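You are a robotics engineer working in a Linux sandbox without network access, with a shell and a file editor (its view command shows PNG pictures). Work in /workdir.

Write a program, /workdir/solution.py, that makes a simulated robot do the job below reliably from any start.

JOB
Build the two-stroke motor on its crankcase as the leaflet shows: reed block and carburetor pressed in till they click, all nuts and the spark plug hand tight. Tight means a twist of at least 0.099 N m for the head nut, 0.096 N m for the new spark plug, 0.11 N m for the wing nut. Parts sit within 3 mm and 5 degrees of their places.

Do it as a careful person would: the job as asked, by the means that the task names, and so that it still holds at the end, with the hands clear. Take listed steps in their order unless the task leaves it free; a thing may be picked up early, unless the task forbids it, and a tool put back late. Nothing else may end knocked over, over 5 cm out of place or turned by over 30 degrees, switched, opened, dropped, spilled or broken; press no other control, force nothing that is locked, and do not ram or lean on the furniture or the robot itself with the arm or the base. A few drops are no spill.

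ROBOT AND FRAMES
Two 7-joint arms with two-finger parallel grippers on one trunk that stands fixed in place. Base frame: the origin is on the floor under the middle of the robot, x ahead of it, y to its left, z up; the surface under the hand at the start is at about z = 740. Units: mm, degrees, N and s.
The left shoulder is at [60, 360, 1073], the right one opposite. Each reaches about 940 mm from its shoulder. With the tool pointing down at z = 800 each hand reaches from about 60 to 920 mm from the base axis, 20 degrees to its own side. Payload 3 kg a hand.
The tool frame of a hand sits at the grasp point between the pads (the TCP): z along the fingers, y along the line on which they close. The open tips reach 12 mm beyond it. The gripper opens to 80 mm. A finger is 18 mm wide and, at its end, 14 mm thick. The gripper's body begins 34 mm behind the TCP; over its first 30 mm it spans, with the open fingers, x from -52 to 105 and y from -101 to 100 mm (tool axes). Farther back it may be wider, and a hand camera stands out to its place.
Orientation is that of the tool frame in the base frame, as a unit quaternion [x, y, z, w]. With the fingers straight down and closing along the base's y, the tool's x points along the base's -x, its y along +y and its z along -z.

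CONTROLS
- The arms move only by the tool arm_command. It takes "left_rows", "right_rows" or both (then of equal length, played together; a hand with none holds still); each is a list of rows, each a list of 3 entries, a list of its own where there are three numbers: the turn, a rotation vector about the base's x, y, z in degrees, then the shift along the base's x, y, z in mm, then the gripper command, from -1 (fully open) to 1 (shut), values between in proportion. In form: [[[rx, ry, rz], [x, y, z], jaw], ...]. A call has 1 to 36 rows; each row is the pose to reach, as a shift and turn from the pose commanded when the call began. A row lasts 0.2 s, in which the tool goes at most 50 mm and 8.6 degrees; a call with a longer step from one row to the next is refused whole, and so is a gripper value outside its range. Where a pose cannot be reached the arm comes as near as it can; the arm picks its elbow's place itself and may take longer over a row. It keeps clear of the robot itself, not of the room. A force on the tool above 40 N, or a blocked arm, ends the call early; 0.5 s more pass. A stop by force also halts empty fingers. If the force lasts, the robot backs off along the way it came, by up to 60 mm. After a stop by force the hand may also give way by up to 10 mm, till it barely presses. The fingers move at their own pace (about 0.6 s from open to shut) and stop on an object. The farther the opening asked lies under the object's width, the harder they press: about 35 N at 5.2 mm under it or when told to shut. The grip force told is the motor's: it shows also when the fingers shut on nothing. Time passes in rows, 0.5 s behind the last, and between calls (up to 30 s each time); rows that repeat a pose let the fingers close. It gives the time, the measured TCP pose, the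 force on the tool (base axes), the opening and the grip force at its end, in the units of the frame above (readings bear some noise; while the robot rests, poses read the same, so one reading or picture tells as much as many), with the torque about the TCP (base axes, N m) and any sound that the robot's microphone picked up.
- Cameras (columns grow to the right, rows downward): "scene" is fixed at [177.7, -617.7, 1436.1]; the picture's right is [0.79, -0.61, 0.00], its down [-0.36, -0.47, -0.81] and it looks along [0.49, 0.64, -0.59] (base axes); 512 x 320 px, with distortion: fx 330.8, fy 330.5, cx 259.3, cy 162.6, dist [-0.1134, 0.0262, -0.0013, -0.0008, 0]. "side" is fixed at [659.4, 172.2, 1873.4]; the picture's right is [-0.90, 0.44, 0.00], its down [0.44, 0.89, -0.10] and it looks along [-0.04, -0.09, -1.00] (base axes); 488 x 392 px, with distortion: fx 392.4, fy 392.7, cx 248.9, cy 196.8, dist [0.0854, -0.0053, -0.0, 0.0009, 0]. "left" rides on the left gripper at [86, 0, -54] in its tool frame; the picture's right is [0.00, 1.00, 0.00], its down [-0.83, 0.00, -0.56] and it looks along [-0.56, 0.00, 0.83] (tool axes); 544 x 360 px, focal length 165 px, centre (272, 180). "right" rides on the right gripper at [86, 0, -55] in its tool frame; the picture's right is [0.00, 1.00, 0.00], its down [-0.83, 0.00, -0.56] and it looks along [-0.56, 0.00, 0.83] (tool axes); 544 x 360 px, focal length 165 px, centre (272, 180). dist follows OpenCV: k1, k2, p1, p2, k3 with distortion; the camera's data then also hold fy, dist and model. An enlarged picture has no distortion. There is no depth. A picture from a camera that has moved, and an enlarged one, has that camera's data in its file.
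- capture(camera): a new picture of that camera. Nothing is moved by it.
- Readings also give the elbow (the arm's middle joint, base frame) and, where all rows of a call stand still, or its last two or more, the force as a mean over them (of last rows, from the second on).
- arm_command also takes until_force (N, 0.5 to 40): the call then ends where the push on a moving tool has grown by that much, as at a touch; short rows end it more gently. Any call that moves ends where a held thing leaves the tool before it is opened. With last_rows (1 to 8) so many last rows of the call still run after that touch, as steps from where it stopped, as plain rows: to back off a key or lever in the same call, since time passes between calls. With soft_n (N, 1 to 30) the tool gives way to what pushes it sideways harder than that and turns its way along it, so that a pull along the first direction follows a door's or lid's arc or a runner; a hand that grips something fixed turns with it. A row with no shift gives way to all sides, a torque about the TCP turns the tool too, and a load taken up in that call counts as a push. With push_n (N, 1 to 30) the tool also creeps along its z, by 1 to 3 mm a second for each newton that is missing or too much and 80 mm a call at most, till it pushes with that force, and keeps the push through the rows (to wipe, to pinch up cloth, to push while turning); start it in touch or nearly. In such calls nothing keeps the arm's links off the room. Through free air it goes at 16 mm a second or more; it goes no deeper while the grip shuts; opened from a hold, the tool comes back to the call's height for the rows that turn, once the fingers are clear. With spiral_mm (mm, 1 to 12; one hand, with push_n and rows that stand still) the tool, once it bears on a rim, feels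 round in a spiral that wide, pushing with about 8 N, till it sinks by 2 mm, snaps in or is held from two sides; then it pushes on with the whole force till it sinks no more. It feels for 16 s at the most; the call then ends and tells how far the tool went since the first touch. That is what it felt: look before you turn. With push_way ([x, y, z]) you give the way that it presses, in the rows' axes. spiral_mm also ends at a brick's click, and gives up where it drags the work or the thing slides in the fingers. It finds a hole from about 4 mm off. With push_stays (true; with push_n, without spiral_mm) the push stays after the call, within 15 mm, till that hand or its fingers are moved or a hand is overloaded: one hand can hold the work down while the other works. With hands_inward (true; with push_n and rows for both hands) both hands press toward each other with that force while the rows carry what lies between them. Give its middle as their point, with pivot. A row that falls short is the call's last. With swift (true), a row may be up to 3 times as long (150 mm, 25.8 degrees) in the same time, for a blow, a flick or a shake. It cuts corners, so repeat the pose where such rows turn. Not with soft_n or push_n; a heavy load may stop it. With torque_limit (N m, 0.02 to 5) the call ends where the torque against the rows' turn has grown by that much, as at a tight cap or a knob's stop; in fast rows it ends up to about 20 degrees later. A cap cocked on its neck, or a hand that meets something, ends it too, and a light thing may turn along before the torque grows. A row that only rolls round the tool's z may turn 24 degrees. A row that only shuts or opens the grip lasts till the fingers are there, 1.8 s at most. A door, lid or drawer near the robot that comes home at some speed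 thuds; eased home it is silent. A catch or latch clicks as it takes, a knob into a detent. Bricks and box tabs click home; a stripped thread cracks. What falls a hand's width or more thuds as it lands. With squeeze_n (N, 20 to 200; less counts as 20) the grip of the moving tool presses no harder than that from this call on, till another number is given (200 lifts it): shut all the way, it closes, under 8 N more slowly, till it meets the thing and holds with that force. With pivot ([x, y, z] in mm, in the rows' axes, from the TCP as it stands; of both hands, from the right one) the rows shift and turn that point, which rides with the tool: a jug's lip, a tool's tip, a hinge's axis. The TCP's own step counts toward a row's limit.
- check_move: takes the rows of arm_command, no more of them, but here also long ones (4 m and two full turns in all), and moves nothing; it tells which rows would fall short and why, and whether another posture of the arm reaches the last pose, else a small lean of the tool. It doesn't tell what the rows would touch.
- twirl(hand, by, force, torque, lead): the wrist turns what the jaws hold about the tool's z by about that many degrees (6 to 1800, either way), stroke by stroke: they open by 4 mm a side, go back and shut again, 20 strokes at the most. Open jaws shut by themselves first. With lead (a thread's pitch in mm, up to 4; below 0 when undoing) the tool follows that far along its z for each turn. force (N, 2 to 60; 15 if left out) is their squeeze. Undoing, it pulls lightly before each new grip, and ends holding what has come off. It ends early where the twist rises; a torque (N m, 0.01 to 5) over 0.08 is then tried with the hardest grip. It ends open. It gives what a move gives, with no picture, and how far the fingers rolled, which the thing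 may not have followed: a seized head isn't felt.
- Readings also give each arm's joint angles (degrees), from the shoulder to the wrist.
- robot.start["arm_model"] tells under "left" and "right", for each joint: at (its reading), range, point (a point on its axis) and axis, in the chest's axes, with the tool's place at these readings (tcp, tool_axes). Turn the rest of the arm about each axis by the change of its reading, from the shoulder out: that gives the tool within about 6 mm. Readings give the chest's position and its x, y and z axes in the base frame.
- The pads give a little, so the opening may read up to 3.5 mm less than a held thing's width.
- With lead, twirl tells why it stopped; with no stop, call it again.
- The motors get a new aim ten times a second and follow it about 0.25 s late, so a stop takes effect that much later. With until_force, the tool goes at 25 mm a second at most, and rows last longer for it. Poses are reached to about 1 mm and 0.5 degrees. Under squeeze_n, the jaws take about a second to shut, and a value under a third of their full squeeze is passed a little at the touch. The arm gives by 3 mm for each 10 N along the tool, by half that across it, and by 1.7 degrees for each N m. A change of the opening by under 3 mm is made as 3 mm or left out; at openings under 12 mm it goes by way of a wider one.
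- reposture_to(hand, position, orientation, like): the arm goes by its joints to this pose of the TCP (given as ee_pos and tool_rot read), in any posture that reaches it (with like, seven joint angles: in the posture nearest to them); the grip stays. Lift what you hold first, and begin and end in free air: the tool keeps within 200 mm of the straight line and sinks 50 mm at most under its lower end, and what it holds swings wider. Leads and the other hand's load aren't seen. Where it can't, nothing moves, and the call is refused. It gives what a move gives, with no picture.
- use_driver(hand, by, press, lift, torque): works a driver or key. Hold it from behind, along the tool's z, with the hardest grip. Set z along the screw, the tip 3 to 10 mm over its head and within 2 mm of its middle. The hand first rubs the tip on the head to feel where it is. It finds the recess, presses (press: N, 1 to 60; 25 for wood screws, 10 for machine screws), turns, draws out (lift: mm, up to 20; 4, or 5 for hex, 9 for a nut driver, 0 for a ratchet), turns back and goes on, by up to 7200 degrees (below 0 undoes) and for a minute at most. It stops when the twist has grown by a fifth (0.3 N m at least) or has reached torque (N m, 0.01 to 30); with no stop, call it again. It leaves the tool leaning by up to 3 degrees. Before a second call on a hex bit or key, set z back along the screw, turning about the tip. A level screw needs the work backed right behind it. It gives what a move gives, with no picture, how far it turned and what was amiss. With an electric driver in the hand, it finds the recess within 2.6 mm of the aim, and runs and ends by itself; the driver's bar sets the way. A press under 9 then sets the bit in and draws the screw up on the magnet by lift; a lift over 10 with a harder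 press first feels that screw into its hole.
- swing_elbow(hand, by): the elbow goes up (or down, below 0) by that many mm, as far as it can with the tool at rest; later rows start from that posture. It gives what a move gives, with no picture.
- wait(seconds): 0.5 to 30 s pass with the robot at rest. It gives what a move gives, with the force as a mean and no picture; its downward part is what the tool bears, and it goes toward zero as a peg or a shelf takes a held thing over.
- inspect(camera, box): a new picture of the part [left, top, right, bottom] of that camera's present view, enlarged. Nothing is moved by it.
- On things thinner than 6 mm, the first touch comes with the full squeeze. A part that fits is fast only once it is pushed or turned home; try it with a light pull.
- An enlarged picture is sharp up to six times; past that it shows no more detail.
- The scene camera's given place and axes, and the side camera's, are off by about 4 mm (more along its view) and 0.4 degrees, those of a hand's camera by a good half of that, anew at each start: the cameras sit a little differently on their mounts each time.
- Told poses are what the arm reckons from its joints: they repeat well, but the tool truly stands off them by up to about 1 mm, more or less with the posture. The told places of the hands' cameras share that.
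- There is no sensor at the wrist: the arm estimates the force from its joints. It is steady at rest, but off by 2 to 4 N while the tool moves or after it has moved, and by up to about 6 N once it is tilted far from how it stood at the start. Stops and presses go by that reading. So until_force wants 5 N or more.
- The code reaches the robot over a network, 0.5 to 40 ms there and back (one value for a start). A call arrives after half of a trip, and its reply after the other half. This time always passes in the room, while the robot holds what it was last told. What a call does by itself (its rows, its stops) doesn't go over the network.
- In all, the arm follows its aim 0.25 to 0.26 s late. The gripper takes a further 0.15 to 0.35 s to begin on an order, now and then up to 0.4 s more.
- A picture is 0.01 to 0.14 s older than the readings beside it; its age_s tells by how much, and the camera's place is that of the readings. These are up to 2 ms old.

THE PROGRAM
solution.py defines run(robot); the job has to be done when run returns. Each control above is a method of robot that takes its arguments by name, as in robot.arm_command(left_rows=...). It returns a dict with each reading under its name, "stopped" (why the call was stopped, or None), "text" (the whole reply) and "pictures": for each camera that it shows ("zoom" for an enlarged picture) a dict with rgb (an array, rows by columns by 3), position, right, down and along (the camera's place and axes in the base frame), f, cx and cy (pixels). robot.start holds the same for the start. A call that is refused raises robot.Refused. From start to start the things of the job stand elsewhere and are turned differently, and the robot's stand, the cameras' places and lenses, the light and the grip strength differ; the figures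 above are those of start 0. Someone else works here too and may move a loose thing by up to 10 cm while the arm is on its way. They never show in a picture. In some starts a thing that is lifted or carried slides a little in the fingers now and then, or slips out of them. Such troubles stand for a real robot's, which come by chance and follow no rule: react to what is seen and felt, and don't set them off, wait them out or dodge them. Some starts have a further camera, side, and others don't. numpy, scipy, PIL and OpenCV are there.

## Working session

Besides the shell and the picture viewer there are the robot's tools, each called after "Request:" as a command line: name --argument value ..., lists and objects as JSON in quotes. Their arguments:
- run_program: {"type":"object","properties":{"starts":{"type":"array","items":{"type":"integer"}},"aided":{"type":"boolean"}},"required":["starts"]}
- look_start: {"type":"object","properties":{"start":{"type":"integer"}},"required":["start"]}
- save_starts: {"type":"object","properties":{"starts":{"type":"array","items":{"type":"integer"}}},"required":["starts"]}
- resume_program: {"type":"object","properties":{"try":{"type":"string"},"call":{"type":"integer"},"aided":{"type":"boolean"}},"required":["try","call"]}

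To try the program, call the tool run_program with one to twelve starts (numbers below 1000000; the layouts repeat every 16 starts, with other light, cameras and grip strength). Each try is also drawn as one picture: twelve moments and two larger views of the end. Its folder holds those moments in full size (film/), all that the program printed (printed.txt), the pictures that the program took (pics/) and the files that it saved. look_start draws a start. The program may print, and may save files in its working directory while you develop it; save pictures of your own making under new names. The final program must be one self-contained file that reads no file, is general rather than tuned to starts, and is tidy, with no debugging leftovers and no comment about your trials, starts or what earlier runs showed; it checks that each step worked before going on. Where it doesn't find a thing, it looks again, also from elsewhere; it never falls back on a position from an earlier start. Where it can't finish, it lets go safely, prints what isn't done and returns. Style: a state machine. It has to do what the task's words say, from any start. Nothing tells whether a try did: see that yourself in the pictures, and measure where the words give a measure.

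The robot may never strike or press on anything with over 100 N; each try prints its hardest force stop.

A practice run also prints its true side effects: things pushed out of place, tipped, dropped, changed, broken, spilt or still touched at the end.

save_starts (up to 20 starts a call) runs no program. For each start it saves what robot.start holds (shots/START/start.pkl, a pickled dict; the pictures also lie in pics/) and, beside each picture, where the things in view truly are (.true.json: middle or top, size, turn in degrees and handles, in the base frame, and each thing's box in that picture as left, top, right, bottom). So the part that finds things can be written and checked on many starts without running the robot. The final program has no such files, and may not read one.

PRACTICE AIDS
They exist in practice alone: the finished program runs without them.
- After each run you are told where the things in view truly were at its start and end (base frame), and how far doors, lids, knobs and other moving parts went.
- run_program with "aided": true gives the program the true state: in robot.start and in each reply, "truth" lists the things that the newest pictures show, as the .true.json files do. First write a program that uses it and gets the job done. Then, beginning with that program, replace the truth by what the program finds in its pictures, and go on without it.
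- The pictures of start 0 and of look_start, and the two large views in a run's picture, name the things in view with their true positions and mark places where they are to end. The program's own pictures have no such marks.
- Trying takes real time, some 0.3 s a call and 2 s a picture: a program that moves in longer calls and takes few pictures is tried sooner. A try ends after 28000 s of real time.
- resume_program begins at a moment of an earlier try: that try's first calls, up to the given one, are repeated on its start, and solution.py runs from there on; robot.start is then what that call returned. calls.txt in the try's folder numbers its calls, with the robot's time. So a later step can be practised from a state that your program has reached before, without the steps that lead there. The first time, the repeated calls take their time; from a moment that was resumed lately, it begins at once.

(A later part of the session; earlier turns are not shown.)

```bash
cd /workdir/dev; cat p5_plan.py
```

```text
# ---------------------------------------------------------------- planning grasps and ways

MARGINS = (2, 4, 7, 12)
LEAST_REACH, LEAST_ROLL, LEAST_BEND = 7.0, 12.0, 3.0


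class Terrain:
    """The heights of all that stands on the bench, on a 1 mm grid, widened by each of the margins."""
    CORNER, SIZE = np.array([380, -850]), np.array([800, 1600])

    def __init__(self, solids, bench):
        points = np.vstack([solid.points(1.5) for solid in solids])
        heights = np.full(self.SIZE, bench, np.float32)
        np.maximum.at(heights, self.cells(points), points[:, 2].astype(np.float32))
        self.bench, self.maps = bench, []
        for more in np.diff((0, *MARGINS)):
            heights = cv2.dilate(heights, cv2.getStructuringElement(cv2.MORPH_ELLIPSE, (2 * more + 1, 2 * more + 1)))
            self.maps.append(heights)

    def cells(self, points):
        return tuple(np.clip(np.rint(points[:, :2] - self.CORNER).astype(int), 0, self.SIZE - 1).T)

    def rise(self, points):
        """How high the terrain is above the bench at these points."""
        return self.maps[0][self.cells(points)] - self.bench

    def headroom(self, points):
        """For each margin, how far the points are at least above the terrain."""
        cells = self.cells(points)
        return np.array([np.min(points[:, 2] - heights[cells]) for heights in self.maps])


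BODY_POINTS = np.vstack([solid.points(3 if index < 4 else 12) for index, solid in enumerate(GRIPPER_BODY)])
BODY_POINTS = BODY_POINTS[(BODY_POINTS[:, 2] > -90) | (np.hypot(*BODY_POINTS[:, :2].T) < 47)]
FOREARM_POINTS = np.vstack([solid.points(15) for solid in FOREARM_BODY])


@functools.lru_cache(maxsize=None)
def finger_points(gap):
    return np.vstack([solid.points(3) for solid in finger_solids(gap)])


def headroom(hand, pose, gap, terrain):
    """For each margin, how far the hand could sink from this pose before it comes that near to anything."""
    arm = terrain.headroom(apply(hand.forearm(pose)[0], FOREARM_POINTS))[-1] - 2 * np.array(MARGINS)
    body = terrain.headroom(apply(pose, BODY_POINTS)) - MARGINS
    return np.min([arm, body, terrain.headroom(apply(pose, finger_points(gap))) - 1.0], axis=0)


def strain(hand, pose, gap, terrain, give=0.0):
    """How awkward a pose is, infinite where it can't be taken, and how far it has to be raised (`give` at most)."""
    reach, roll = hand.spare_reach(pose), hand.spare_roll(pose)
    if reach < LEAST_REACH or roll < LEAST_ROLL or hand.forearm(pose)[1] < LEAST_BEND:
        return math.inf, 0.0
    room = headroom(hand, pose, gap, terrain)
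    if room[0] + give < 0:
        return math.inf, 0.0
    raised = max(0.0, -room[1] if room[1] + give >= 0 else -room[0])
    tightness = np.dot(room + raised < 0, (0, 18, 6, 3))
    return tightness + 0.3 * raised + max(0, 25 - reach) + 0.3 * max(0, 50 - roll) + 0.02 * abs(hand.roll(pose)), raised


def hold_for(tip, place, angle, pitch):
    """The tool's pose in the frame of the part that it holds."""
    lean = math.radians(pitch)
    return frame((place, 0, tip + TIP * math.cos(lean) + 9 * abs(math.sin(lean))), angle, 180 + pitch)


@functools.lru_cache(maxsize=None)
def holds_of(kind):
    """All holds in which the gripper's body keeps clear of the part, as (grip, tip, place, angle, pitch)."""
    holds = [(grip, *hold) for grip in kind.grips
             for hold in itertools.product(grip.tips, grip.places, grip.angles, range(-grip.pitch, grip.pitch + 1, 5))]
    return [hold for hold in holds
            if all(solid.distance(apply(hold_for(*hold[1:]), BODY_POINTS[::3])).min() > 3 for solid in kind.shape.solids)]


def can_take(hand, thing, terrain):
    return any(strain(hand, thing.pose @ hold_for(*hold), grip.open_gap, terrain)[0] < math.inf
               for grip, *hold in sorted(holds_of(thing.kind), key=lambda hold: abs(hold[-1])) if not grip.makeshift)


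@dataclass
class Plan:
    """One hand's way to take a thing to its seat, or to a spot on the way, where it is turned by `yaw`,
    is of the kind `becomes` and is let go `release` above."""
    cost: float
    hand: Hand
    thing: Thing
    grip: Grip
    hold: np.ndarray
    rock: float
    grounded: bool
    yaw: float
    becomes: Kind
    release: float
    spot: np.ndarray = None

    @property
    def grasp(self):
        return self.thing.pose @ self.hold @ frame(roll=self.rock)

    @property
    def righting(self):
        return righting(self.thing.kind, self.becomes)

    def resembles(self, other):
        return (self.hand is other.hand and norm((self.grasp - other.grasp)[:3, 3]) < 15
                and norm(turn_between(self.grasp, other.grasp)) < 30)

    def put_back(self):
        self.spot, self.yaw, self.becomes = self.thing.pose, 0, self.thing.kind


def righting(kind, becomes):
    return frame() if becomes is kind else kind.righting


def plans_for(hand, thing, terrain, becomes, goal, yaws, release, makeshift):
    """All ways in which the hand can take the thing to the goal, at one of the yaws, and let it go between the
    heights of `release`."""
    low, high = release
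    upright = righting(thing.kind, becomes)

    @functools.lru_cache(maxsize=None)
    def setting_down(gap, tip, place, angle, pitch, yaw):
        pose = goal @ frame(yaw=yaw) @ upright @ hold_for(tip, place, angle, pitch)
        return strain(hand, shifted(pose, low * UP), gap, terrain, high - low)

    for grip, tip, place, angle, pitch in holds_of(thing.kind):
        if grip.makeshift and not makeshift:
            continue
        hold = hold_for(tip, place, angle, pitch)
        awkward = max(0.8 * pitch, -2 * pitch) + 0.8 * (abs(place) - abs(grip.places[0])) + 1.5 * (tip - grip.tips[0]) + 40 * grip.makeshift
        cost, rock = min((strain(hand, thing.pose @ hold @ frame(roll=rock), grip.open_gap, terrain)[0] + 4 * abs(rock), rock)
                         for rock in np.unique(np.linspace(-grip.rock, grip.rock, 7)))
        grasp = thing.pose @ hold @ frame(roll=rock)
        if cost == math.inf or terrain.headroom(apply(grasp, finger_points(grip.width + 5)))[0] < 1:
            continue
        grounded = tip <= ON_GROUND and terrain.headroom(apply(grasp, finger_points(grip.open_gap)))[0] < 4
        for yaw in yaws:
            turns = (angle, pitch, yaw) if place or thing.kind.upright else ((angle + yaw) % 360, pitch, 0)
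            more, raised = setting_down(grip.open_gap, tip, place, *turns)
            if more < math.inf:
                yield Plan(awkward + cost + more, hand, thing, grip, hold, rock, grounded, yaw, becomes, low + raised)
```

```bash
cd /workdir/dev; sed -n 308,396p p6_job.py; cat p3b_parts.py
```

```text
                middle = find.pose[:3, 3]
                poses = [hand.leaning(middle + 110 * UP, 0, roll) for roll in sorted(SEARCH_ROLLS)]
                close = self.strays(hand, part, poses, middle, find.kind.shape.radius + 12)
                note("stray", desc(find.pose), [(round(score, 2), desc(thing.pose), kname(thing.kind)) for score, thing in close[:3]])
                if close and close[0][0] > close[0][1].kind.clear:
                    self.loose.append(close[0][1])
                    self.searches = 0
                    return self.choose
        raise Setback(f"the {part.name} isn't in sight")

    # The states: fetching a part

    def choose(self):
        """Plans the present step, or first a move of a part to a handier place."""
        self.plan, self.torque_stops, self.thread_left = None, 0, WING_TRAVEL
        if len(self.fitted) == len(STEPS):
            return self.finish
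        if self.missing():
            return self.search
        things = [thing for thing in self.loose if thing.kind.part is self.step[0]]
        if not things:
            raise Setback("not found")
        direct = (plan for thing in things for plan in self.to_seat(thing, self.terrain(self.hands[0], self.others(thing))))
        self.plan = self.relay(self.soon_hemmed_in()) or self.cheapest(direct) or self.relay(things)
        if self.plan is None:
            self.lose(things[0], things[0].pose[:3, 3])
            raise Setback("no hand can get at it")
        return self.approach

    def to_seat(self, thing, terrain):
        part = thing.kind.part
        rise = part.entry if part.finish == "screw" else 0.0
        yaws = range(0, 360, part.shape.period if part.shape.period > 60 else 15)
        for hand in self.hands:
            yield from plans_for(hand, thing, terrain, part, shifted(self.seat(hand), rise * UP), yaws, part.release, False)

    def to_spot(self, thing, terrain, becomes, spot, yaws=ALL_ROUND):
        spot = shifted(spot, -becomes.foot * UP)
        for hand in self.hands:
            for plan in plans_for(hand, thing, terrain, becomes, spot, yaws, (0, 10), True):
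                yield replace(plan, spot=spot)

    def cheapest(self, plans):
        return min(plans, key=lambda plan: plan.cost + 60 * sum(map(plan.resembles, self.failed_plans)), default=None)

    def soon_hemmed_in(self):
        """The later parts that no hand could take any more once the present one is on the motor."""
        hand, kind = self.hands[0], self.step[0]
        terrain = self.terrain(hand, [Thing(kind, self.seat(hand))])
        return [thing for thing in self.loose if thing.kind.part is not kind and thing.kind.rest != RACK_HEIGHT
                and not any(can_take(hand, thing, terrain) for hand in self.hands)]

    def relay(self, things):
        """A plan to set one of the things down on a bare place of the bench that both hands reach easily: upright if
        it can be, or else lying so that it can be taken on from there."""
        hand = self.hands[0]
        engine, bench = self.engine[hand], self.bench(hand)
        places = [np.array([engine[0, 3] - back, y, bench]) for back in range(110, 201, 15) for y in range(-400, 401, 20)]
        places.sort(key=lambda place: max(norm((place - hand.shoulder)[:2]) for hand in self.hands))
        for thing in things:
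            terrain, kind, part = self.terrain(hand, self.others(thing)), thing.kind, thing.kind.part
            patch = square(8, kind.shape.radius + 35) + UP
            bare = [place for place in places if terrain.headroom(place + patch)[-1] > 0
                    and all(apart(Thing(kind, frame(place)), other) for other in self.others(thing))]
            for place in bare[:24:4]:
                spot = frame(place, yaw_of(engine))
                plan = self.cheapest(self.to_spot(thing, terrain, part, spot)) if part.stands else None
                if plan is None and kind.upright:
                    laid = {yaw: Thing(kind, turned(spot, yaw)) for yaw in range(0, 360, 30)}
                    onward = {yaw: self.cheapest(self.to_seat(there, terrain))
                              or part.stands and self.cheapest(self.to_spot(there, terrain, part, spot)) for yaw, there in laid.items()}
                    plans = self.to_spot(thing, terrain, kind, spot, [yaw for yaw in laid if onward[yaw]])
                    plan = self.cheapest(replace(plan, cost=plan.cost + onward[plan.yaw].cost) for plan in plans)
                if plan:
                    return plan
        return None

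    def approach(self):
        """Goes over the part and takes a close look at it."""
        plan = self.plan
        hand, thing, shape = plan.hand, plan.thing, plan.thing.kind.shape
        hand.asked_gap = FULL_GAP
        self.travel(hand, shifted(plan.grasp, HOVER * UP))
        view = hand.look(np.vstack([around(shape, turned(thing.pose, yaw), 10) for yaw in (0, 180)]))
        _, pose = peaks(view, shape, thing.pose, 10, 0.6 * shape.step, 60 if shape.period == 60 else 24)[0]
        pose = fit([view], shape, pose, lying(shape, 3, 0.05, 8))
        if (clarity(view, shape, pose) or 0) < 0.8 * thing.kind.clear or not has_tint(view, thing.kind, pose):
            self.lose(thing, thing.pose[:3, 3])
            raise Setback(f"the {thing.kind.name} isn't where it was")


# ---------------------------------------------------------------- the parts and the leaflet's steps

@dataclass(frozen=True)
class Grip:
    """How the fingers may take a part: across what width, with their ends how high over the part's origin, from which
    sides, leaning how far about the closing line (pitch) and across it (rock), and where along the part's x.
    A makeshift grip only serves to bring the part to a better place."""
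    width: float
    tips: tuple
    angles: tuple
    pitch: int = 0
    rock: int = 0
    places: tuple = (0,)
    room: float = 8.0
    squeeze: float = 200.0
    give: float = 4.0
    held_shape: Shape = None
    makeshift: bool = False

    @property
    def open_gap(self):
        return self.width + 2 * self.room


@dataclass(frozen=True)
class Tint:
    """Limits of a top face's colour: log of red over green, and of green over blue."""
    radius: float
    height: float
    red: tuple = (-0.25, 0.28)
    yellow: tuple = (-0.25, 0.28)


@dataclass(frozen=True, eq=False)
class Kind:
    """A kind of part. It is laid out `rest` above the bench, meets its guide `entry` above its seat and may be let go
    between the two heights of `release` above it. A part that has fallen over is a kind of its own, with its origin
    on the ground; `righting` is where that origin goes when the part is stood up."""
    name: str
    shape: Shape
    rest: float
    tint: Tint
    grips: tuple
    entry: float
    release: tuple
    finish: str = "drop"
    clear: float = 0.5
    stands: bool = True
    upright: "Kind" = None
    righting: np.ndarray = field(default_factory=frame)

    @property
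    def part(self):
        return self.upright or self

    @property
    def foot(self):
        return 0.0 if self.upright else min(0.0, self.shape.hull[:, 2].min())

    def fallen(self, attitude, edges, grip, lean=0.0):
        """This part lying in that attitude, in which it shows these edges. It may be stood up with some lean."""
        return replace(self, shape=self.shape.tipped(attitude, edges, 0.5), tint=None, grips=(grip,), clear=0.36, upright=self,
                       righting=frame(pitch=lean) @ inverse(attitude))


@dataclass(eq=False)
class Thing:
    kind: Kind
    pose: np.ndarray

    @property
    def solids(self):
        return self.kind.shape.placed(self.pose)


BY_SIDES, BY_ENDS = (0, 180), (90, 270)
BY_FLATS = tuple(range(30, 390, 60))
ALL_ROUND = tuple(range(0, 360, 15))
ON_GROUND = 0.7
GASKET_GRIPS = (Grip(58, (-7.5, -2.5, ON_GROUND), BY_SIDES, pitch=25, places=(0, -10, 10), squeeze=20),
                Grip(58, (-2.5, ON_GROUND), BY_SIDES, pitch=45, places=(-22, 22), room=4, squeeze=20, makeshift=True),
                Grip(23.4, (-2.5, ON_GROUND), BY_ENDS, pitch=45, places=(-27.3, 27.3), room=3, squeeze=20, makeshift=True))

BASE_GASKET = Kind("base gasket", GASKET, 20, Tint(23, 1.5, (-1.5, -0.15), (-0.2, 0.8)), GASKET_GRIPS, STUD_TOP, (8, 66))
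BARREL = Kind("cylinder", CYLINDER, 0, Tint(23, 52),
              (Grip(58, (29, 35, 41), BY_SIDES, pitch=30, rock=8, places=(0, -10, 10)),
               Grip(23.4, (33, 39), BY_ENDS, pitch=25, places=(27.3,), room=3)), 90.5, (0, 24))
HEAD_GASKET = Kind("head gasket", GASKET, 20, Tint(23, 1.5, (0.1, 1.0), (0.1, 1.0)), GASKET_GRIPS, 38.5, (9, 18))
CYLINDER_HEAD = Kind("cylinder head", HEAD, 0, Tint(7.5, 27),
                     (Grip(58, (4, 9, 13), BY_SIDES, pitch=30, rock=8),), 37, (0, 6), clear=0.45)
HEAD_WASHER = Kind("washer", WASHER, 18, Tint(5.3, 4, (-0.2, 0.6), (0.25, 1.4)),
                   (Grip(14.2, (-6.3, ON_GROUND), ALL_ROUND, room=6),
                    Grip(14.2, (ON_GROUND,), ALL_ROUND, pitch=45, room=4, makeshift=True)), 13, (7.3, 9.5))
HEAD_NUT = Kind("head nut", NUT, 0, Tint(5, 12),
                (Grip(13, (2,), BY_FLATS, room=6), Grip(13, (2,), BY_FLATS, pitch=45, room=4, makeshift=True)), 9, (0, 0), "screw")
SPARK_PLUG = Kind("spark plug", PLUG, RACK_HEIGHT, Tint(1, 55),
                  (Grip(10.9, (26.5,), ALL_ROUND, pitch=50),), 10, (0, 0), "screw", 0.45, stands=False)
REED_BLOCK = Kind("reed block", REED, RACK_HEIGHT, Tint(12.8, 21),
                  (Grip(30.8, (10.5,), ALL_ROUND, pitch=50, room=6, squeeze=20, give=16, held_shape=FLANGE),),
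                  20, (0, 0), "press", stands=False)
CARB = Kind("carburetor", CARBURETOR, RACK_HEIGHT, Tint(12, 42),
            (Grip(4.6, (44,), ALL_ROUND, pitch=50),), 10, (0, 0), "press", 0.45)
FILTER_DISH = Kind("filter dish", DISH, 0, Tint(19, 3), (Grip(56, (2,), ALL_ROUND, pitch=30),), 43, (0, 0))
PLEATED_FILTER = Kind("pleated filter", FILTER, 0, Tint(18, 27.3, (0.3, 1.5), (0.2, 1.2)),
                      (Grip(47, (12,), ALL_ROUND, pitch=25, squeeze=20),), 40, (0, 0))
FILTER_COVER = Kind("filter cover", COVER, 0, Tint(18, 9.7, (0.3, 1.8), (-0.3, 0.3)),
                    (Grip(56, (2,), ALL_ROUND, pitch=25),), 12, (0, 0))
WING = Kind("wing nut", WING_NUT, 0, Tint(4.7, 9),
            (Grip(31, (5,), BY_ENDS, room=6), Grip(31, (2,), BY_ENDS, pitch=45, room=4, makeshift=True)), 9, (7, 7), "spin", 0.38)

FALLEN = [
    HEAD_NUT.fallen(frame((-6, 0, 6.5), pitch=90), NUT_SIDE,
                    Grip(15, (1.5,), BY_SIDES, pitch=50, places=(5, 2), room=5, makeshift=True), lean=15),
    SPARK_PLUG.fallen(frame((-20, 0, 8), pitch=90), PLUG_SIDE, Grip(18, (1.5,), BY_SIDES, pitch=50, room=6)),
    REED_BLOCK.fallen(frame((0, 0, 15), pitch=55) @ frame(yaw=90), REED_SIDE,
                      Grip(30.8, (14.8,), BY_SIDES, pitch=50, places=(20.6,), room=6, squeeze=20, give=16)),
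    *(CARB.fallen(frame((-30, 0, 14.8), pitch=90) @ frame(yaw=side), CARBURETOR_SIDE,
                  Grip(4.6, (5,), BY_SIDES, pitch=55, places=(30,), room=6)) for side in (-90, 90)),
]

CROSSWISE = [STUDS[index] for index in (3, 0, 1, 2)]

# Each step: the part, and its seat in the crankcase's frame.
STEPS = [
    (BASE_GASKET, (0, 0, 0)),
    (BARREL, (0, 0, 1.5)),
    (HEAD_GASKET, (0, 0, 53.5)),
    (CYLINDER_HEAD, (0, 0, 55)),
    *((HEAD_WASHER, (*stud, 79)) for stud in CROSSWISE),
    *((HEAD_NUT, (*stud, 83)) for stud in CROSSWISE),
    (SPARK_PLUG, (0, 0, 83)),
    (REED_BLOCK, (*PORT, 0)),
    (CARB, (*PORT, 21)),
    (FILTER_DISH, (*PORT, 63)),
    (PLEATED_FILTER, (*PORT, 66)),
    (FILTER_COVER, (*PORT, 88)),
    (WING, (*PORT, 97)),
]
```

```bash
cd /workdir/dev; cat p4_hand.py p5b_find.py
```

```text
# ---------------------------------------------------------------- the arms

FULL_GAP = 80.0
TIP = 12.0
WRIST_BACK, WRIST_ASIDE = 207.0, 88.0
UPPER_ARM, FOREARM, FOREARM_KINK = 326.6, 392.8, math.radians(12.1)
ROW_SHIFT, ROW_TURN, ROWS_PER_CALL = 45.0, 8.0, 36
MAX_ZOOM = 6.0

GRIPPER_BODY = [Solid(20, 102, 8, -95, -34), Solid(16, 16, 0, -83, -44, (-36, 0)), Solid(14, 14, 0, -78, -48, (93, 0)),
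                Solid(30, 8, 0, -80, -52, (50, 0)), disc(46, -250, -90)]
FOREARM_BODY = [disc(54, -52, 130).placed(frame(roll=-90)), Solid(42, 42, 30, -230, 0, (0, 82))]


def finger_solids(gap):
    return [solid for side in (-1, 1) for solid in (Solid(9, 7, 0, -8, TIP, (0, side * (gap / 2 + 7))),
                                                    Solid(10.5, 13, 0, -34, -8, (0, side * (gap / 2 + 13))))]


def between(start, end, share):
    return nudged(start, share * pose_error(start, end))


class Hand:
    """One arm with its gripper and camera."""

    def __init__(self, robot, side, sounds):
        self.robot, self.side, self.sign, self.sounds = robot, side, 1 if side == "left" else -1, sounds
        self.reading = robot.start
        model = robot.start["arm_model"][side]
        chest = np.array(robot.start["chest axes"], float)
        self.shoulder = np.array(robot.start["chest position"], float) + np.array(model["point"][0]) @ chest
        self.roll_range = model["range"][-1]
        self.correction, self.offset = np.eye(4), np.zeros(3)
        self.first_view = View(robot.start["pictures"][side], self.correction)
        self.mount = inverse(self.pose) @ self.first_view.told
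        self.asked_gap, self.aim, self.calibrated = FULL_GAP, self.pose, False
        self.rest = self.leaning(self.shoulder + (330, -self.sign * 30, 40), 0, 0)

    @property
    def pose(self):
        pose = frame(self.reading[self.side + "_ee_pos"])
        pose[:3, :3] = Rotation.from_quat(self.reading[self.side + "_tool_rot"]).as_matrix()
        return pose

    @property
    def gap(self):
        return float(self.reading[self.side + "_finger_gap"])

    # What the arm can reach

    def inward(self, place, axis):
        """The direction across the tool's axis in which the wrist joint lies."""
        way = self.shoulder - place
        return unit(way - (way @ axis) * axis)

    def wrist(self, pose):
        return pose[:3, 3] - WRIST_BACK * pose[:3, 2] + WRIST_ASIDE * self.inward(pose[:3, 3], pose[:3, 2])

    def spare_reach(self, pose):
        return UPPER_ARM + FOREARM - norm(self.wrist(pose) - self.shoulder)

    def within_reach(self, pose, spare):
        """The pose, drawn in toward the shoulder where it is too far."""
        while self.spare_reach(pose) < spare and norm((pose[:3, 3] - self.shoulder)[:2]) > 300:
            pose = shifted(pose, 3 * self.inward(pose[:3, 3], UP))
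        return pose

    def forearm(self, pose):
        """The forearm's frame at the wrist with the elbow up (z along it, y toward its side cover), and the wrist's bend."""
        out = frame(self.wrist(pose))
        way, axis = out[:3, 3] - self.shoulder, pose[:3, 2]
        dip = math.acos(min(1.0, (FOREARM ** 2 + way @ way - UPPER_ARM ** 2) / (2 * FOREARM * norm(way)))) + FOREARM_KINK
        across = unit(np.cross(UP, way))
        along = math.cos(dip) * unit(way) + math.sin(dip) * np.cross(across, unit(way))
        hinge = np.cross(along, axis)
        cover = -self.sign * unit(hinge)
        out[:3, :3] = np.column_stack([np.cross(cover, along), cover, along])
        return out, math.degrees(math.atan2(hinge @ across, along @ axis))

    def roll(self, pose):
        """The angle that the last joint takes at this pose."""
        inward = self.inward(pose[:3, 3], pose[:3, 2])
        angle = self.sign * math.degrees(math.atan2(inward @ pose[:3, 1], inward @ pose[:3, 0]))
        middle = sum(self.roll_range) / 2
        return middle + wrapped(angle - middle)

    def spare_roll(self, pose):
        roll = self.roll(pose)
        return min(roll - self.roll_range[0], self.roll_range[1] - roll)

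    def posed(self, place, axis, roll):
        axis = unit(np.asarray(axis, float))
        inward, pose = self.inward(place, axis), frame(place)
        pose[:3, :3] = np.column_stack([inward, np.cross(axis, inward), axis])
        return pose @ frame(yaw=-self.sign * roll)

    def leaning(self, place, lean, roll):
        """The tool at this place with its fingers leaning away from the shoulder by so many degrees."""
        place = np.asarray(place, float)
        return self.posed(place, -UP - math.tan(math.radians(lean)) * self.inward(place, UP), roll)

    def route(self, start, end, count):
        """Poses from start to end along which the last joint stays within its range."""
        shares = np.arange(1, count + 1) / count
        first, last = self.roll(start), self.roll(end)
        if abs(last - first) < 45:
            return [between(start, end, share) for share in shares]
        blends = [(1 - share) * start + share * end for share in shares]
        return [self.posed(blend[:3, 3], blend[:3, 2], first + share * (last - first)) for blend, share in zip(blends, shares)]

    # Moving

    def call(self, control, **arguments):
        reply = getattr(self.robot, control)(**arguments)
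        self.sounds += re.findall("snap|pop", "".join(re.findall("heard:.*", reply["text"])))
        return reply

    def send(self, control, **arguments):
        try:
            self.reading = self.call(control, **arguments)
        except self.robot.Refused as refusal:
            return f"the robot refused: {refusal}"
        self.aim = self.pose
        return self.reading["stopped"]

    def command(self, steps, **options):
        """Plays steps, each a shift and a turn from the present aim; tells why the call stopped, if it did."""
        jaw = float(np.clip(1 - 2 * self.asked_gap / FULL_GAP, -1, 1))
        rows = [[np.degrees(step[3:]).tolist(), step[:3].tolist(), jaw] for step in steps]
        aim = nudged(self.aim, steps[-1])
        stop = self.send("arm_command", **{self.side + "_rows": rows}, **options)
        if not stop and norm((aim - self.pose)[:3, 3]) < 2.5 and norm(turn_between(aim, self.pose)) < 1.5:
            self.aim = between(aim, self.pose, 0.25)
        return stop or ("the arm fell short" if norm((aim - self.pose)[:3, 3]) > 12 or norm(turn_between(aim, self.pose)) > 6 else None)

    def move(self, *goals, pace=ROW_SHIFT, **options):
        """Goes through the poses at so many mm a row; tells why it stopped short, if it did."""
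        poses, start = [], self.aim
        for goal in goals:
            turn = max(norm(turn_between(start, goal)), abs(self.roll(goal) - self.roll(start)))
            count = max(1, math.ceil(norm(goal[:3, 3] - start[:3, 3]) / pace), math.ceil(turn / ROW_TURN))
            while True:
                leg = self.route(start, goal, count)
                if all(norm(turn_between(a, b)) <= ROW_TURN for a, b in zip([start] + leg, leg)):
                    break
                count += 1
            poses, start = poses + leg, goal
        while poses:
            steps = [pose_error(self.aim, pose) for pose in poses[:ROWS_PER_CALL]]
            steps = list(itertools.takewhile(lambda step: norm(step[3:]) < 3.0, steps))
            stop = self.command(steps, **options)
            if stop:
                return stop
            poses = poses[len(steps):]
        return None

    def settle(self, goal, within):
        """Goes to the goal until it is hit closely: the joints move in small steps, so each go lands elsewhere."""
        for go in range(16):
            self.move(turned(goal, 0.7 * (-1) ** go))
            if go * within > 0.5 and norm((self.pose - goal)[:2, 3]) < within + 0.015 * go:
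                return

    def twirl(self, by, force=15, **options):
        return self.send("twirl", hand=self.side, by=by, force=force, **options)

    def push_down(self, force):
        """Presses straight down until the force is reached. The aim leans inward, as the arm gives outward under load."""
        way = 0.08 * self.inward(self.pose[:3, 3], UP) - UP
        return self.move(shifted(self.aim, (8 + 0.6 * force) * way), pace=0.75, until_force=force)

    def set_gap(self, gap, **options):
        self.asked_gap = gap
        return self.command([np.zeros(6)], **options)

    # Looking

    def settle_mount(self, poses, views):
        """Parts the camera's told place into its mount on the tool and an offset that is the same at all poses."""
        rows = np.vstack([np.hstack([pose[:3, :3], np.eye(3)[:, :2]]) for pose in poses])
        apart = np.concatenate([(view.told - pose)[:3, 3] for pose, view in zip(poses, views)])
        self.mount[:3, 3], self.offset[:2] = np.split(np.linalg.lstsq(rows, apart, rcond=None)[0], [3])
        turns = Rotation.from_matrix([pose[:3, :3].T @ view.told[:3, :3] for pose, view in zip(poses, views)])
        self.mount[:3, :3] = turns.mean().as_matrix()
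        for view in views:
            view.told = view.pose = shifted(view.told, -self.offset)
        self.calibrated = True

    def look(self, points, zoom=None):
        """An enlarged picture of the points. At a given zoom it is pieced together from as many as that takes."""
        base = self.first_view
        local = apply(inverse(self.pose @ self.mount @ self.correction), points)
        pixels = np.clip(base.centre + 0.5 + base.focal * local[:, :2] / np.maximum(local[:, 2:], 20), 0, base.size)
        low, high = pixels.min(0), pixels.max(0)
        zoom = zoom or float(np.clip(np.min(base.size / np.maximum(high - low, 1)), 1.1, MAX_ZOOM))
        tile = base.size / zoom
        counts = np.clip(np.ceil((high - low) / tile - 0.15), 1, int(zoom)).astype(int)
        corner = np.clip((low + high - counts * tile) / 2, 0, base.size - counts * tile)
        boxes = [[corner + tile * (column, row) for column in range(counts[0])] for row in range(counts[1])]
        tiles = [[self.call("inspect", camera=self.side, box=np.r_[box, box + tile].tolist())["pictures"]["zoom"]
                  for box in row] for row in boxes]
        view = View({**tiles[0][0], "rgb": np.vstack([np.hstack([one["rgb"] for one in row]) for row in tiles])},
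                    self.correction, self.offset)
        view.tool = view.told @ inverse(self.mount)
        view.blockers = [solid.placed(view.tool) for solid in finger_solids(self.gap) + GRIPPER_BODY[:1]]
        return view


# ---------------------------------------------------------------- finding things

def lying(shape, shift, rise, turn):
    """A spread for a thing that stands level."""
    return np.array([shift, shift, rise, 0.01, 0.01, turn if shape.period else 0.01])


def has_tint(view, kind, pose):
    tint = kind.tint
    if tint is None:
        return True
    spots = apply(pose, ring(tint.radius, tint.height)[:, :3])
    spots = spots[view.frames(spots) & view.unhidden(spots)]
    if len(spots) < 4:
        return True
    red, green, blue = np.median(np.log(view.colour(spots) + 8), axis=0)
    return tint.red[0] < red - green < tint.red[1] and tint.yellow[0] < green - blue < tint.yellow[1]


def peaks_within(view, shape, area, height, step, count, yaw=0.0, span=360.0, ground=None):
    """The best matching poses within the area (its two corners), so many for each patch of it, as (score, pose)."""
    half = min(60, (area[1][0] - area[0][0]) / 2)
    marks = [np.arange(low + half, high + half - 1, 2 * half) for low, high in zip(*area)]
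    return [peak for x, y in itertools.product(*marks)
            for peak in peaks(view, shape, frame((x, y, height), yaw), half + step, step, span, count, ground)]


def sightings(view, shape, area, height, count, yaw=0.0, span=360.0):
    """The likeliest poses of a level shape at this height within the area, as (clarity, pose)."""
    step = max(shape.step, min(shape.radius / 12, 3.0))
    found = sorted(peaks_within(view, shape, area, height, step, min(count, 3), yaw, span), key=lambda peak: -peak[0])
    poses = [fit([view], shape, pose, lying(shape, 4, 0.02, 8), (3, 2, 1.5)) for _, pose in found[:count]]
    return sorted(((clarity(view, shape, pose) or 0.0, pose) for pose in poses), key=lambda seen: -seen[0])


def best_sighting(views, shape, area, height, span):
    """The clearest sighting of a thing whose x axis points to the robot's right, give or take half the span."""
    return max((seen for view in views for seen in sightings(view, shape, area, height, 2, -90, span)), key=lambda seen: seen[0])


def things_seen(view, area, bench, kind, count, ground):
    """Sightings of a kind of part, at the height at which it is laid out, as (score, thing).
    One that would float over the ground or sink into it scores less."""
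    gaps = ((clear, pose, ground.headroom(pose[None, :3, 3])[0])
            for clear, pose in sightings(view, kind.shape, area, bench + kind.rest, count + 5))
    return [(clear - 0.2 * (abs(gap) > 5), Thing(kind, pose)) for clear, pose, gap in gaps
            if clear > kind.clear and gap > -30 and has_tint(view, kind, pose)]


def propped(kind):
    """The attitudes in which a broad part may lean on something."""
    shape = kind.shape
    return [frame((0, 0, 0.7 * shape.radius * math.sin(math.radians(tilt))), pitch=tilt) @ frame(yaw=way)
            for tilt in (16, 32) for way in range(0, shape.period or 1, 45) if shape.radius > 23 and kind.stands and not kind.upright]


def stray_poses(views, kind, area, bench, ground):
    """The likeliest poses of a kind of part that lies anywhere on the ground within the area."""
    shape, leans = kind.shape, propped(kind)
    for view in views:
        found = peaks_within(view, shape, area, bench - kind.foot, shape.step, 3, ground=ground)
        leaning = [(score, pose @ lean) for lean in leans for score, pose in
                   peaks_within(view, shape.tipped(lean, [shape.edges], shape.usual_share), area, bench, 1.5 * shape.step, 1, ground=ground)]
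        spread = np.array([8, 8, 6, 6, 6, 8]) if leans or len(views) > 1 else lying(shape, 4, 0.02, 8)
        for some, count in ((found, 20), (leaning, 10)):
            for _, pose in sorted(some, key=lambda peak: -peak[0])[:count]:
                blur = blur_for(view, pose[:3, 3], shape.step)
                pose = fit([view], shape, pose, spread, (2 * blur, blur, 3, 2, 1.5))
                yield fit(views, shape, pose, spread, (10, 7, 5, 3, 2, 1.5)) if len(views) > 1 else pose


def strays_seen(views, area, bench, part, ground):
    """Sightings of a part, standing, leaning or fallen over, as (score, thing).
    One that would float over the ground or sink into it scores less."""
    seen = things_seen(views[0], area, bench, part, 1, ground) if part.rest else []
    for kind in (part, *(kind for kind in FALLEN if kind.upright is part)):
        for pose in stray_poses(views, kind, area, bench, ground):
            showing = [(view, clarity(view, kind.shape, pose, evenly=True)) for view in views]
            showing = [(clear, has_tint(view, kind, pose)) for view, clear in showing if clear is not None]
            clear, tinted = np.mean(showing or [(0, 0)], axis=0)
            around = bench + ground.rise(apply(pose, ring(min(kind.shape.radius, 9) + 2, 0)[:, :3]))
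            afloat = np.median(np.abs(around - kind.foot - pose[2, 3])) - kind.shape.radius * math.sin(math.radians(tilt_of(pose)))
            if clear > kind.clear and tinted >= 0.5:
                seen.append((clear - 0.03 * max(0.0, afloat - 1), Thing(kind, pose)))
    return seen


def exhaust_shown(view, pose):
    """Above zero where the view shows the cylinder's exhaust at this pose, below where it shows that it is missing."""
    return match(view, EXHAUST, pose, square(1, 1), 1.2).max() - 0.2 * view.seen(EXHAUST, pose)[1]


def apart(first, second):
    reach = max(first.kind.shape.radius, second.kind.shape.radius)
    return norm((first.pose - second.pose)[:2, 3]) > 0.8 * reach


def room_for(part, things, wanted):
    return sum(thing.kind.part is part for thing in things) < wanted.count(part)


def sort_out(seen, wanted):
    """Of sighted things, clearest first, those that don't stand in another's place, as many of a kind as wanted."""
    chosen = []
    for _, thing in sorted(seen, key=lambda one: -one[0]):
        if room_for(thing.kind.part, chosen, wanted) and all(apart(thing, other) for other in chosen):
            chosen.append(thing)
    return chosen
```

```bash
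cd /workdir/dev; cat p1_geo.py p3_shapes.py
```

```text
import contextlib
import functools
import itertools
import math
import re
from dataclasses import dataclass, field, replace

import cv2
import numpy as np
from scipy.spatial.transform import Rotation

UP = np.array([0.0, 0.0, 1.0])


# ---------------------------------------------------------------- frames

def frame(shift=(0, 0, 0), yaw=0.0, pitch=0.0, roll=0.0):
    """A 4 x 4 pose from a place and turns (degrees) about z, then the new y, then the new x."""
    pose = np.eye(4)
    pose[:3, :3] = Rotation.from_euler("ZYX", [yaw, pitch, roll], degrees=True).as_matrix()
    pose[:3, 3] = shift
    return pose


def inverse(pose):
    out = np.eye(4)
    out[:3, :3] = pose[:3, :3].T
    out[:3, 3] = -pose[:3, :3].T @ pose[:3, 3]
    return out


def apply(pose, points):
    return np.asarray(points, float) @ pose[:3, :3].T + pose[:3, 3]


def shifted(pose, by):
    out = pose.copy()
    out[:3, 3] += by
    return out


def nudged(pose, step):
    """The pose shifted by step[:3] and turned in place by the rotation vector step[3:] (radians)."""
    out = shifted(pose, step[:3])
    out[:3, :3] = Rotation.from_rotvec(step[3:]).as_matrix() @ pose[:3, :3]
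    return out


def turn_between(start, end):
    """The rotation vector (degrees, outer axes) that turns one pose into the other."""
    return Rotation.from_matrix(end[:3, :3] @ start[:3, :3].T).as_rotvec(degrees=True)


def yaw_of(pose):
    return math.degrees(math.atan2(pose[1, 0], pose[0, 0]))


def tilt_of(pose):
    return math.degrees(math.acos(min(1.0, max(-1.0, pose[2, 2]))))


def wrapped(angle, period=360.0):
    return (angle + period / 2) % period - period / 2


def norm(vector):
    return float(np.linalg.norm(vector))


def unit(vectors):
    return vectors / np.maximum(np.linalg.norm(vectors, axis=-1, keepdims=True), 1e-9)


# ---------------------------------------------------------------- shapes

class Solid:
    """An upright prism whose outline is a rectangle with round corners; a disc is all corner."""

    def __init__(self, half_x, half_y, corner, low, high, at=(0, 0), pose=None):
        self.half = np.array([half_x, half_y, (high - low) / 2], float)
        self.corner = corner
        self.pose = frame((at[0], at[1], (low + high) / 2))
        if pose is not None:
            self.pose = pose @ self.pose

    def placed(self, pose, grown=0.0):
        x, y, z = self.half + grown
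        return Solid(x, y, self.corner + grown, -z, z, pose=pose @ self.pose)

    def distance(self, points):
        """Signed distance of points from the surface."""
        local = np.abs(apply(inverse(self.pose), points)) - self.half
        flat = local[..., :2] + self.corner
        across = np.linalg.norm(np.maximum(flat, 0), axis=-1) + np.minimum(flat.max(-1), 0) - self.corner
        both = np.stack([across, local[..., 2]], -1)
        return np.linalg.norm(np.maximum(both, 0), axis=-1) + np.minimum(both.max(-1), 0)

    def points(self, spacing):
        """Points all over the surface."""
        marks = [np.linspace(-half, half, math.ceil(2 * half / spacing) + 1) for half in self.half]
        faces = [np.meshgrid(*marks[:axis], marks[axis][[0, -1]], *marks[axis + 1:]) for axis in range(3)]
        local = np.vstack([np.stack(face, -1).reshape(-1, 3) for face in faces])
        core = np.clip(local[:, :2], self.corner - self.half[:2], self.half[:2] - self.corner)
        beyond = local[:, :2] - core
        local[:, :2] = core + unit(beyond) * np.minimum(np.linalg.norm(beyond, axis=1, keepdims=True), self.corner)
        return apply(self.pose, local)

    def hides(self, points, eye):
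        """Which of the points lie behind this solid as seen from the eye."""
        to_local = inverse(self.pose)
        start = apply(to_local, points)
        way = apply(to_local, eye) - start
        way[np.abs(way) < 1e-9] = 1e-9
        ends = np.stack([(-self.half - start) / way, (self.half - start) / way])
        enter, leave = np.maximum(ends.min(0).max(1), 0), np.minimum(ends.max(0).min(1), 1)
        hidden = np.zeros(len(start), bool)
        crossing = np.flatnonzero(enter < leave)
        if len(crossing):
            steps = enter[crossing, None] + (leave - enter)[crossing, None] * np.linspace(0.03, 0.97, 9)
            inside = start[crossing, None] + steps[..., None] * way[crossing, None]
            hidden[crossing] = self.distance(apply(self.pose, inside)).min(1) < -0.25
        return hidden


def disc(radius, low, high, at=(0, 0)):
    return Solid(radius, radius, radius, low, high, at)


def edge_rows(points, tangents, radius=0.0):
    """Edge samples as rows: place, tangent, the side it is seen from (zero for all) and a rod's signed radius."""
    count = len(points)
    return np.column_stack([points, unit(tangents), np.zeros((count, 3)), np.full(count, radius)])


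def ring(radius, z, at=(0, 0), count=24):
    angles = np.linspace(0, 2 * np.pi, count, endpoint=False)
    cos, sin = np.cos(angles), np.sin(angles)
    return edge_rows(np.column_stack([at[0] + radius * cos, at[1] + radius * sin, np.full(count, z)]),
                     np.column_stack([-sin, cos, 0 * cos]))


def line(start, end, count, radius=0.0):
    start, end = np.array(start, float), np.array(end, float)
    steps = (np.arange(count)[:, None] + 0.5) / count
    return edge_rows(start + steps * (end - start), np.tile(end - start, (count, 1)), radius)


def rod(radius, low, high, at=(0, 0), count=6):
    return np.vstack([line((*at, low), (*at, high), count, side * radius) for side in (-1, 1)])


def polygon(corners, z, trim, count):
    corners = np.column_stack([corners, np.full(len(corners), z)])
    return np.vstack([line(a + trim * unit(b - a), b - trim * unit(b - a), count)
                      for a, b in zip(corners, np.roll(corners, -1, axis=0))])


def rectangle(half_x, half_y, corner, z, at=(0, 0), count=12):
    return polygon(np.array([(1, 1), (-1, 1), (-1, -1), (1, -1)]) * (half_x, half_y) + at, z, corner, count)


def round_corners(half_x, half_y, corner, z, count=4):
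    arcs = moved_edges(ring(corner, z, count=4 * count), frame(yaw=45 / count))
    arcs[:, :2] += np.sign(arcs[:, :2]) * (half_x - corner, half_y - corner)
    return arcs


def hexagon_corners(flats):
    angles = np.radians(30 + 60 * np.arange(6))
    return np.column_stack([np.cos(angles), np.sin(angles)]) * flats / math.sqrt(3)


def hexagon(flats, z, count=5):
    return polygon(hexagon_corners(flats), z, 0.06 * flats, count)


def near(edges, side=1):
    """Of a level outline, only the half that lies toward the eye."""
    out = edges.copy()
    out[:, 6:9] = side * np.cross(edges[:, 3:6], UP)
    return out


def far(edges):
    return near(edges, -1)


def moved_edges(edges, pose):
    turn = pose[:3, :3].T
    return np.column_stack([apply(pose, edges[:, :3]), edges[:, 3:6] @ turn, edges[:, 6:9] @ turn, edges[:, 9]])


# ---------------------------------------------------------------- the things on the bench

class Shape:
    """A thing's edges and solids about its own origin, which lies on its axis in the face it sits on."""

    def __init__(self, edges, solids, period, step, usual_share=0.7):
        self.edges, self.solids = np.vstack(edges), solids
        self.period, self.step, self.usual_share = period, step, usual_share
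        self.radius = float(np.linalg.norm(self.edges[:, :2], axis=1).max())

    def as_shown(self, view, pose):
        """This shape, taken to show no more of itself than it does at this pose."""
        return Shape([self.edges], self.solids, self.period, self.step, max(0.05, view.seen(self, pose)[1]))

    def placed(self, pose, grown=0.0):
        return [solid.placed(pose, grown) for solid in self.solids]

    def tipped(self, attitude, edges, usual_share):
        return Shape([moved_edges(np.vstack(edges), attitude)], self.placed(attitude), 360, self.step, usual_share)

    def hull(self):
        return np.vstack([solid.points(12) for solid in self.solids])


STUDS = [(x, y) for x in (-27.0, 27.0) for y in (-20.0, 20.0)]
BOLTS = [(x, y) for x in (-63.0, 143.0) for y in (-50.0, 50.0)]
STUD_TOP = 92.0
BENCH_HEIGHT = 740.0
DECK_HEIGHT = 80.0
PORT = (102.0, 0.0)
RACK_HEIGHT = 26.0


def through_hole(radius, height, at=(0, 0), count=14):
    return np.vstack([near(ring(radius, height, at, count)), far(ring(radius, 0, at, count))])


def wing_edges():
    angles = np.radians(np.linspace(-30, 130, 6))
    cos, sin, flat = np.cos(angles), np.sin(angles), np.zeros(6)
    rim = edge_rows(np.column_stack([6.73 * cos, flat, 4.89 * sin]), np.column_stack([-6.73 * sin, flat, 4.89 * cos]))
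    return np.vstack([moved_edges(rim, frame(yaw=yaw) @ frame((10.4, face, 11.75), pitch=-63))
                      for yaw in (0, 180) for face in (-1.12, 1.12)])


def upright_corners(flats, low, high, count=4):
    return np.vstack([line((*corner, low), (*corner, high), count) for corner in hexagon_corners(flats)])


def leaflet_shape():
    lean = frame((0, 0, 4), roll=-30)
    corners = apply(lean, [(-210, 0, 0), (210, 0, 0), (210, 0, 300), (-210, 0, 300)])
    return Shape([line(a, b, count) for a, b, count in zip(corners, np.roll(corners, -1, 0), (40, 20, 10, 20))],
                 [Solid(211, 4, 0, -3, 300, (0, 4), lean)], 360, 5.0, 0.5)


CRANKCASE = Shape(
    [rectangle(88, 33, 14, 0, (42, 0), 16), rectangle(14.3, 11.3, 1, 0, PORT, 7), rectangle(115, 62, 3, -76, (40, 0), 16),
     far(ring(15.5, 33.3)), *(rod(2.68, 4, 76, stud, 9) for stud in STUDS), *(rod(2.95, 80, 90, stud, 4) for stud in STUDS),
     *(far(ring(2.1, STUD_TOP, stud, 8)) for stud in STUDS)],
    [Solid(88, 33, 13, -76, 0, (42, 0)), Solid(115, 62, 0, -80, -74, (40, 0)), disc(17.7, 0, 31),
     Solid(32, 12, 0, -70, -8, (0, 45)), Solid(32, 15, 0, -70, -8, (0, -48)),
     *(disc(2.65, 0, STUD_TOP, stud) for stud in STUDS), *(disc(6.5, -74, -68, bolt) for bolt in BOLTS)], 360, 4.0, 0.6)
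LEAFLET = leaflet_shape()
BOARD = Shape(
    [far(rectangle(120, 70, 3, 9.5, count=16)), near(rectangle(120, 70, 3, 0, count=16)),
     *(line((-104, y, 18), (104, y, 18), 12) for y in (-47.6, -40.4))],
    [Solid(120, 70, 0, 0, 10), Solid(105, 3.7, 0, 10, 18, (0, -44)), *(Solid(30, 21, 0, 10, 20, (x, 28.5)) for x in (-60, 60))],
    360, 4.0)
RACK = Shape(
    [rectangle(105, 30, 3, 25.5, count=14), near(rectangle(105, 30, 3, 0, count=14))],
    [Solid(105, 30, 0, 0, RACK_HEIGHT)], 180, 4.0)
GASKET = Shape(
    [far(rectangle(39, 29, 7, 1.5)), near(rectangle(39, 29, 7, 0)), through_hole(18.1, 1.5, count=36),
     *(through_hole(3.33, 1.5, stud, 12) for stud in STUDS)],
    [Solid(39, 29, 6, 0.7, 0.8)], 180, 2.5)
CYLINDER = Shape(
    [rectangle(39, 29, 7, 52), ring(18, 52, count=30), *(ring(3.1, 52, stud, 10) for stud in STUDS),
     near(rectangle(39, 28.7, 7, 0, count=8)), line((-52, -20, 32), (-52, 20, 32), 8), line((-55, -20, 32), (-55, 20, 32), 8)],
    [Solid(39, 29, 6, 0, 52), Solid(8, 20, 0, 8, 32, (-47, 0))], 360, 2.5)
EXHAUST = Shape(
    [*(line((x, -20, 32), (x, 20, 32), 10) for x in (-52, -55)), *(line((-40, y, 29), (-51, y, 29), 8) for y in (-13, 13)),
     *(line((-53.5, y, 9), (-53.5, y, 31), 6) for y in (-20, 20))],
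    CYLINDER.solids[:1], 360, 2.0, 1.0)
HEAD = Shape(
    [*(ring(3.15, 24, stud, 12) for stud in STUDS), *(far(ring(7.5, 24, stud, 18)) for stud in STUDS),
     ring(5.1, 27, count=16), far(ring(10.3, 26)), near(rectangle(39, 29, 7, 0, count=8))],
    [Solid(39, 29, 6, 0, 24), disc(10, 24, 27)], 180, 1.6)
WASHER = Shape(
    [far(ring(7.12, 3.72)), near(ring(7.12, 0.25)), near(ring(3.96, 4, count=16)), far(ring(3.2, 3.26, count=16))],
    [disc(7.0, 0, 3.7)], 0, 1.1)
NUT = Shape(
    [hexagon(13, 12), ring(3.2, 12, count=18), near(hexagon(13, 0, 2)), upright_corners(13, 1, 11, 2)],
    [disc(6.9, 0, 12)], 60, 1.1)
PLUG = Shape(
    [hexagon(16, 22.3, 4), near(hexagon(14.5, 23.1, 3)), near(hexagon(16, 13, 3)), rod(7.75, 1, 11, count=4),
     near(ring(7.7, 0, count=18)), near(ring(5.5, 23.1, count=14)), rod(5.45, 24, 34, count=4), rod(5.1, 37, 45, count=3),
     near(ring(5.25, 45, count=14)), near(ring(4, 48.1, count=12)), rod(2.9, 49, 54.5, count=3), ring(2.95, 55.2, count=14),
     ring(2.16, 56, count=12)],
    [disc(5, -10, 0), disc(7.7, 0, 13), disc(8.1, 13, 22.3), disc(5.2, 22.3, 45), disc(2.8, 45, 55.2)], 60, 1.5)
FLANGE = Shape(
    [side(outline(20.9, 17.9, 5.4, z, count=count)) for side, z in ((far, 8.2), (near, 0.7))
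     for outline, count in ((rectangle, 8), (round_corners, 5))],
    [Solid(14, 11, 0, -20, 0), Solid(20.7, 17.7, 5.4, 0, 8.2), disc(14.8, 9, 19.5)], 180, 1.8)
REED = Shape(
    [FLANGE.edges, ring(14.8, 21, count=30), ring(11.5, 21), far(ring(10.2, 19.5)), near(ring(15.5, 16.3)), near(ring(15.5, 11))],
    FLANGE.solids, 180, 1.8)
CARBURETOR = Shape(
    [rod(2.27, 46, 70, count=6), rod(2.4, 74, 83, count=3), ring(14, 42, count=28), ring(10, 42), ring(4.8, 42, count=12),
     rod(14, 2, 40), near(ring(14, 0)), ring(14.8, 29.7, (26, 0), 28), near(ring(14.8, 22.8, (26, 0))),
     near(ring(13.7, 6.9, (26, 0)))],
    [disc(10, -10, 0), disc(14, 0, 42), disc(2.3, 42, 85), disc(14.8, 22.8, 29.7, (26, 0)), disc(13.7, 6, 23, (26, 0)),
     Solid(5, 2.5, 0, 23.5, 28.5, (45, 0)), Solid(3.5, 5, 0, 12, 35, (-17.5, 0))], 360, 2.0)
DISH = Shape(
    [far(ring(28, 10.7, count=48)), near(ring(27.9, 0, count=48)), near(ring(25, 10.7, count=24))],
    [disc(27.9, 0, 10.7)], 0, 2.0)
FILTER = Shape(
    [far(ring(23.5, 27.3, count=44)), ring(12.9, 27.3, count=28), near(ring(23.45, 0.3, count=44))],
    [disc(23.4, 0, 27.3)], 0, 2.0)
COVER = Shape(
    [far(ring(27.9, 8.8, count=48)), near(ring(27.9, 0, count=48)), near(ring(3.5, 9.7, count=14)), far(ring(2.9, 9.1, count=14))],
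    [disc(27.9, 0, 9.2)], 0, 2.0)
WING_NUT = Shape(
    [far(ring(6.0, 8.9, count=30)), near(ring(5.8, 9, count=24)), near(ring(6.1, 0, count=14)),
     near(ring(3.4, 9, count=28)), far(ring(2.9, 8.5, count=28)), wing_edges()],
    [disc(5.7, 0, 8.2), *(Solid(4.5, 1.1, 0, 7, 15.5, (side * 10, 0)) for side in (-1, 1))], 180, 1.1, 0.6)

# The edges that parts show when they lie on their sides.
NUT_SIDE = [hexagon(13, 0, 4), hexagon(13, 12, 4), ring(3.2, 0, count=12), ring(3.2, 12, count=12), upright_corners(13, 1, 11, 7)]
PLUG_SIDE = [
    *(rod(radius, low, high, count=count) for radius, low, high, count in
      ((5, -9.5, -0.5, 6), (7.75, 1, 12, 8), (8.5, 14, 22, 2), (5.45, 24, 35, 8), (5.2, 37, 45, 2), (2.9, 49, 55, 5))),
    *(near(ring(radius, z, count=count)) for radius, z, count in
      ((5, -10, 12), (7.7, 0, 16), (7.8, 13, 12), (5.5, 23.1, 12), (3.3, 48.3, 8), (2.9, 55.5, 8)))]
REED_SIDE = [REED.edges, *(line((x, 10, -1), (x, 2, -19), 8) for x in (-14, 14)), line((-13, 1.5, -20), (13, 1.5, -20), 8)]
CARBURETOR_SIDE = [
    rod(14, 1, 41, count=14), rod(2.3, 44, 83, count=14), rod(10, -9, -1, count=4), rod(13.7, 8, 22, (26, 0)),
    rod(14.8, 23.5, 29, (26, 0), 3), near(ring(10, -10, count=16)), near(ring(14, 0)), near(ring(14, 42)),
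    *(near(ring(radius, z, (26, 0))) for radius, z in ((14.8, 29.7), (14.8, 22.8), (13.7, 6.9)))]
```

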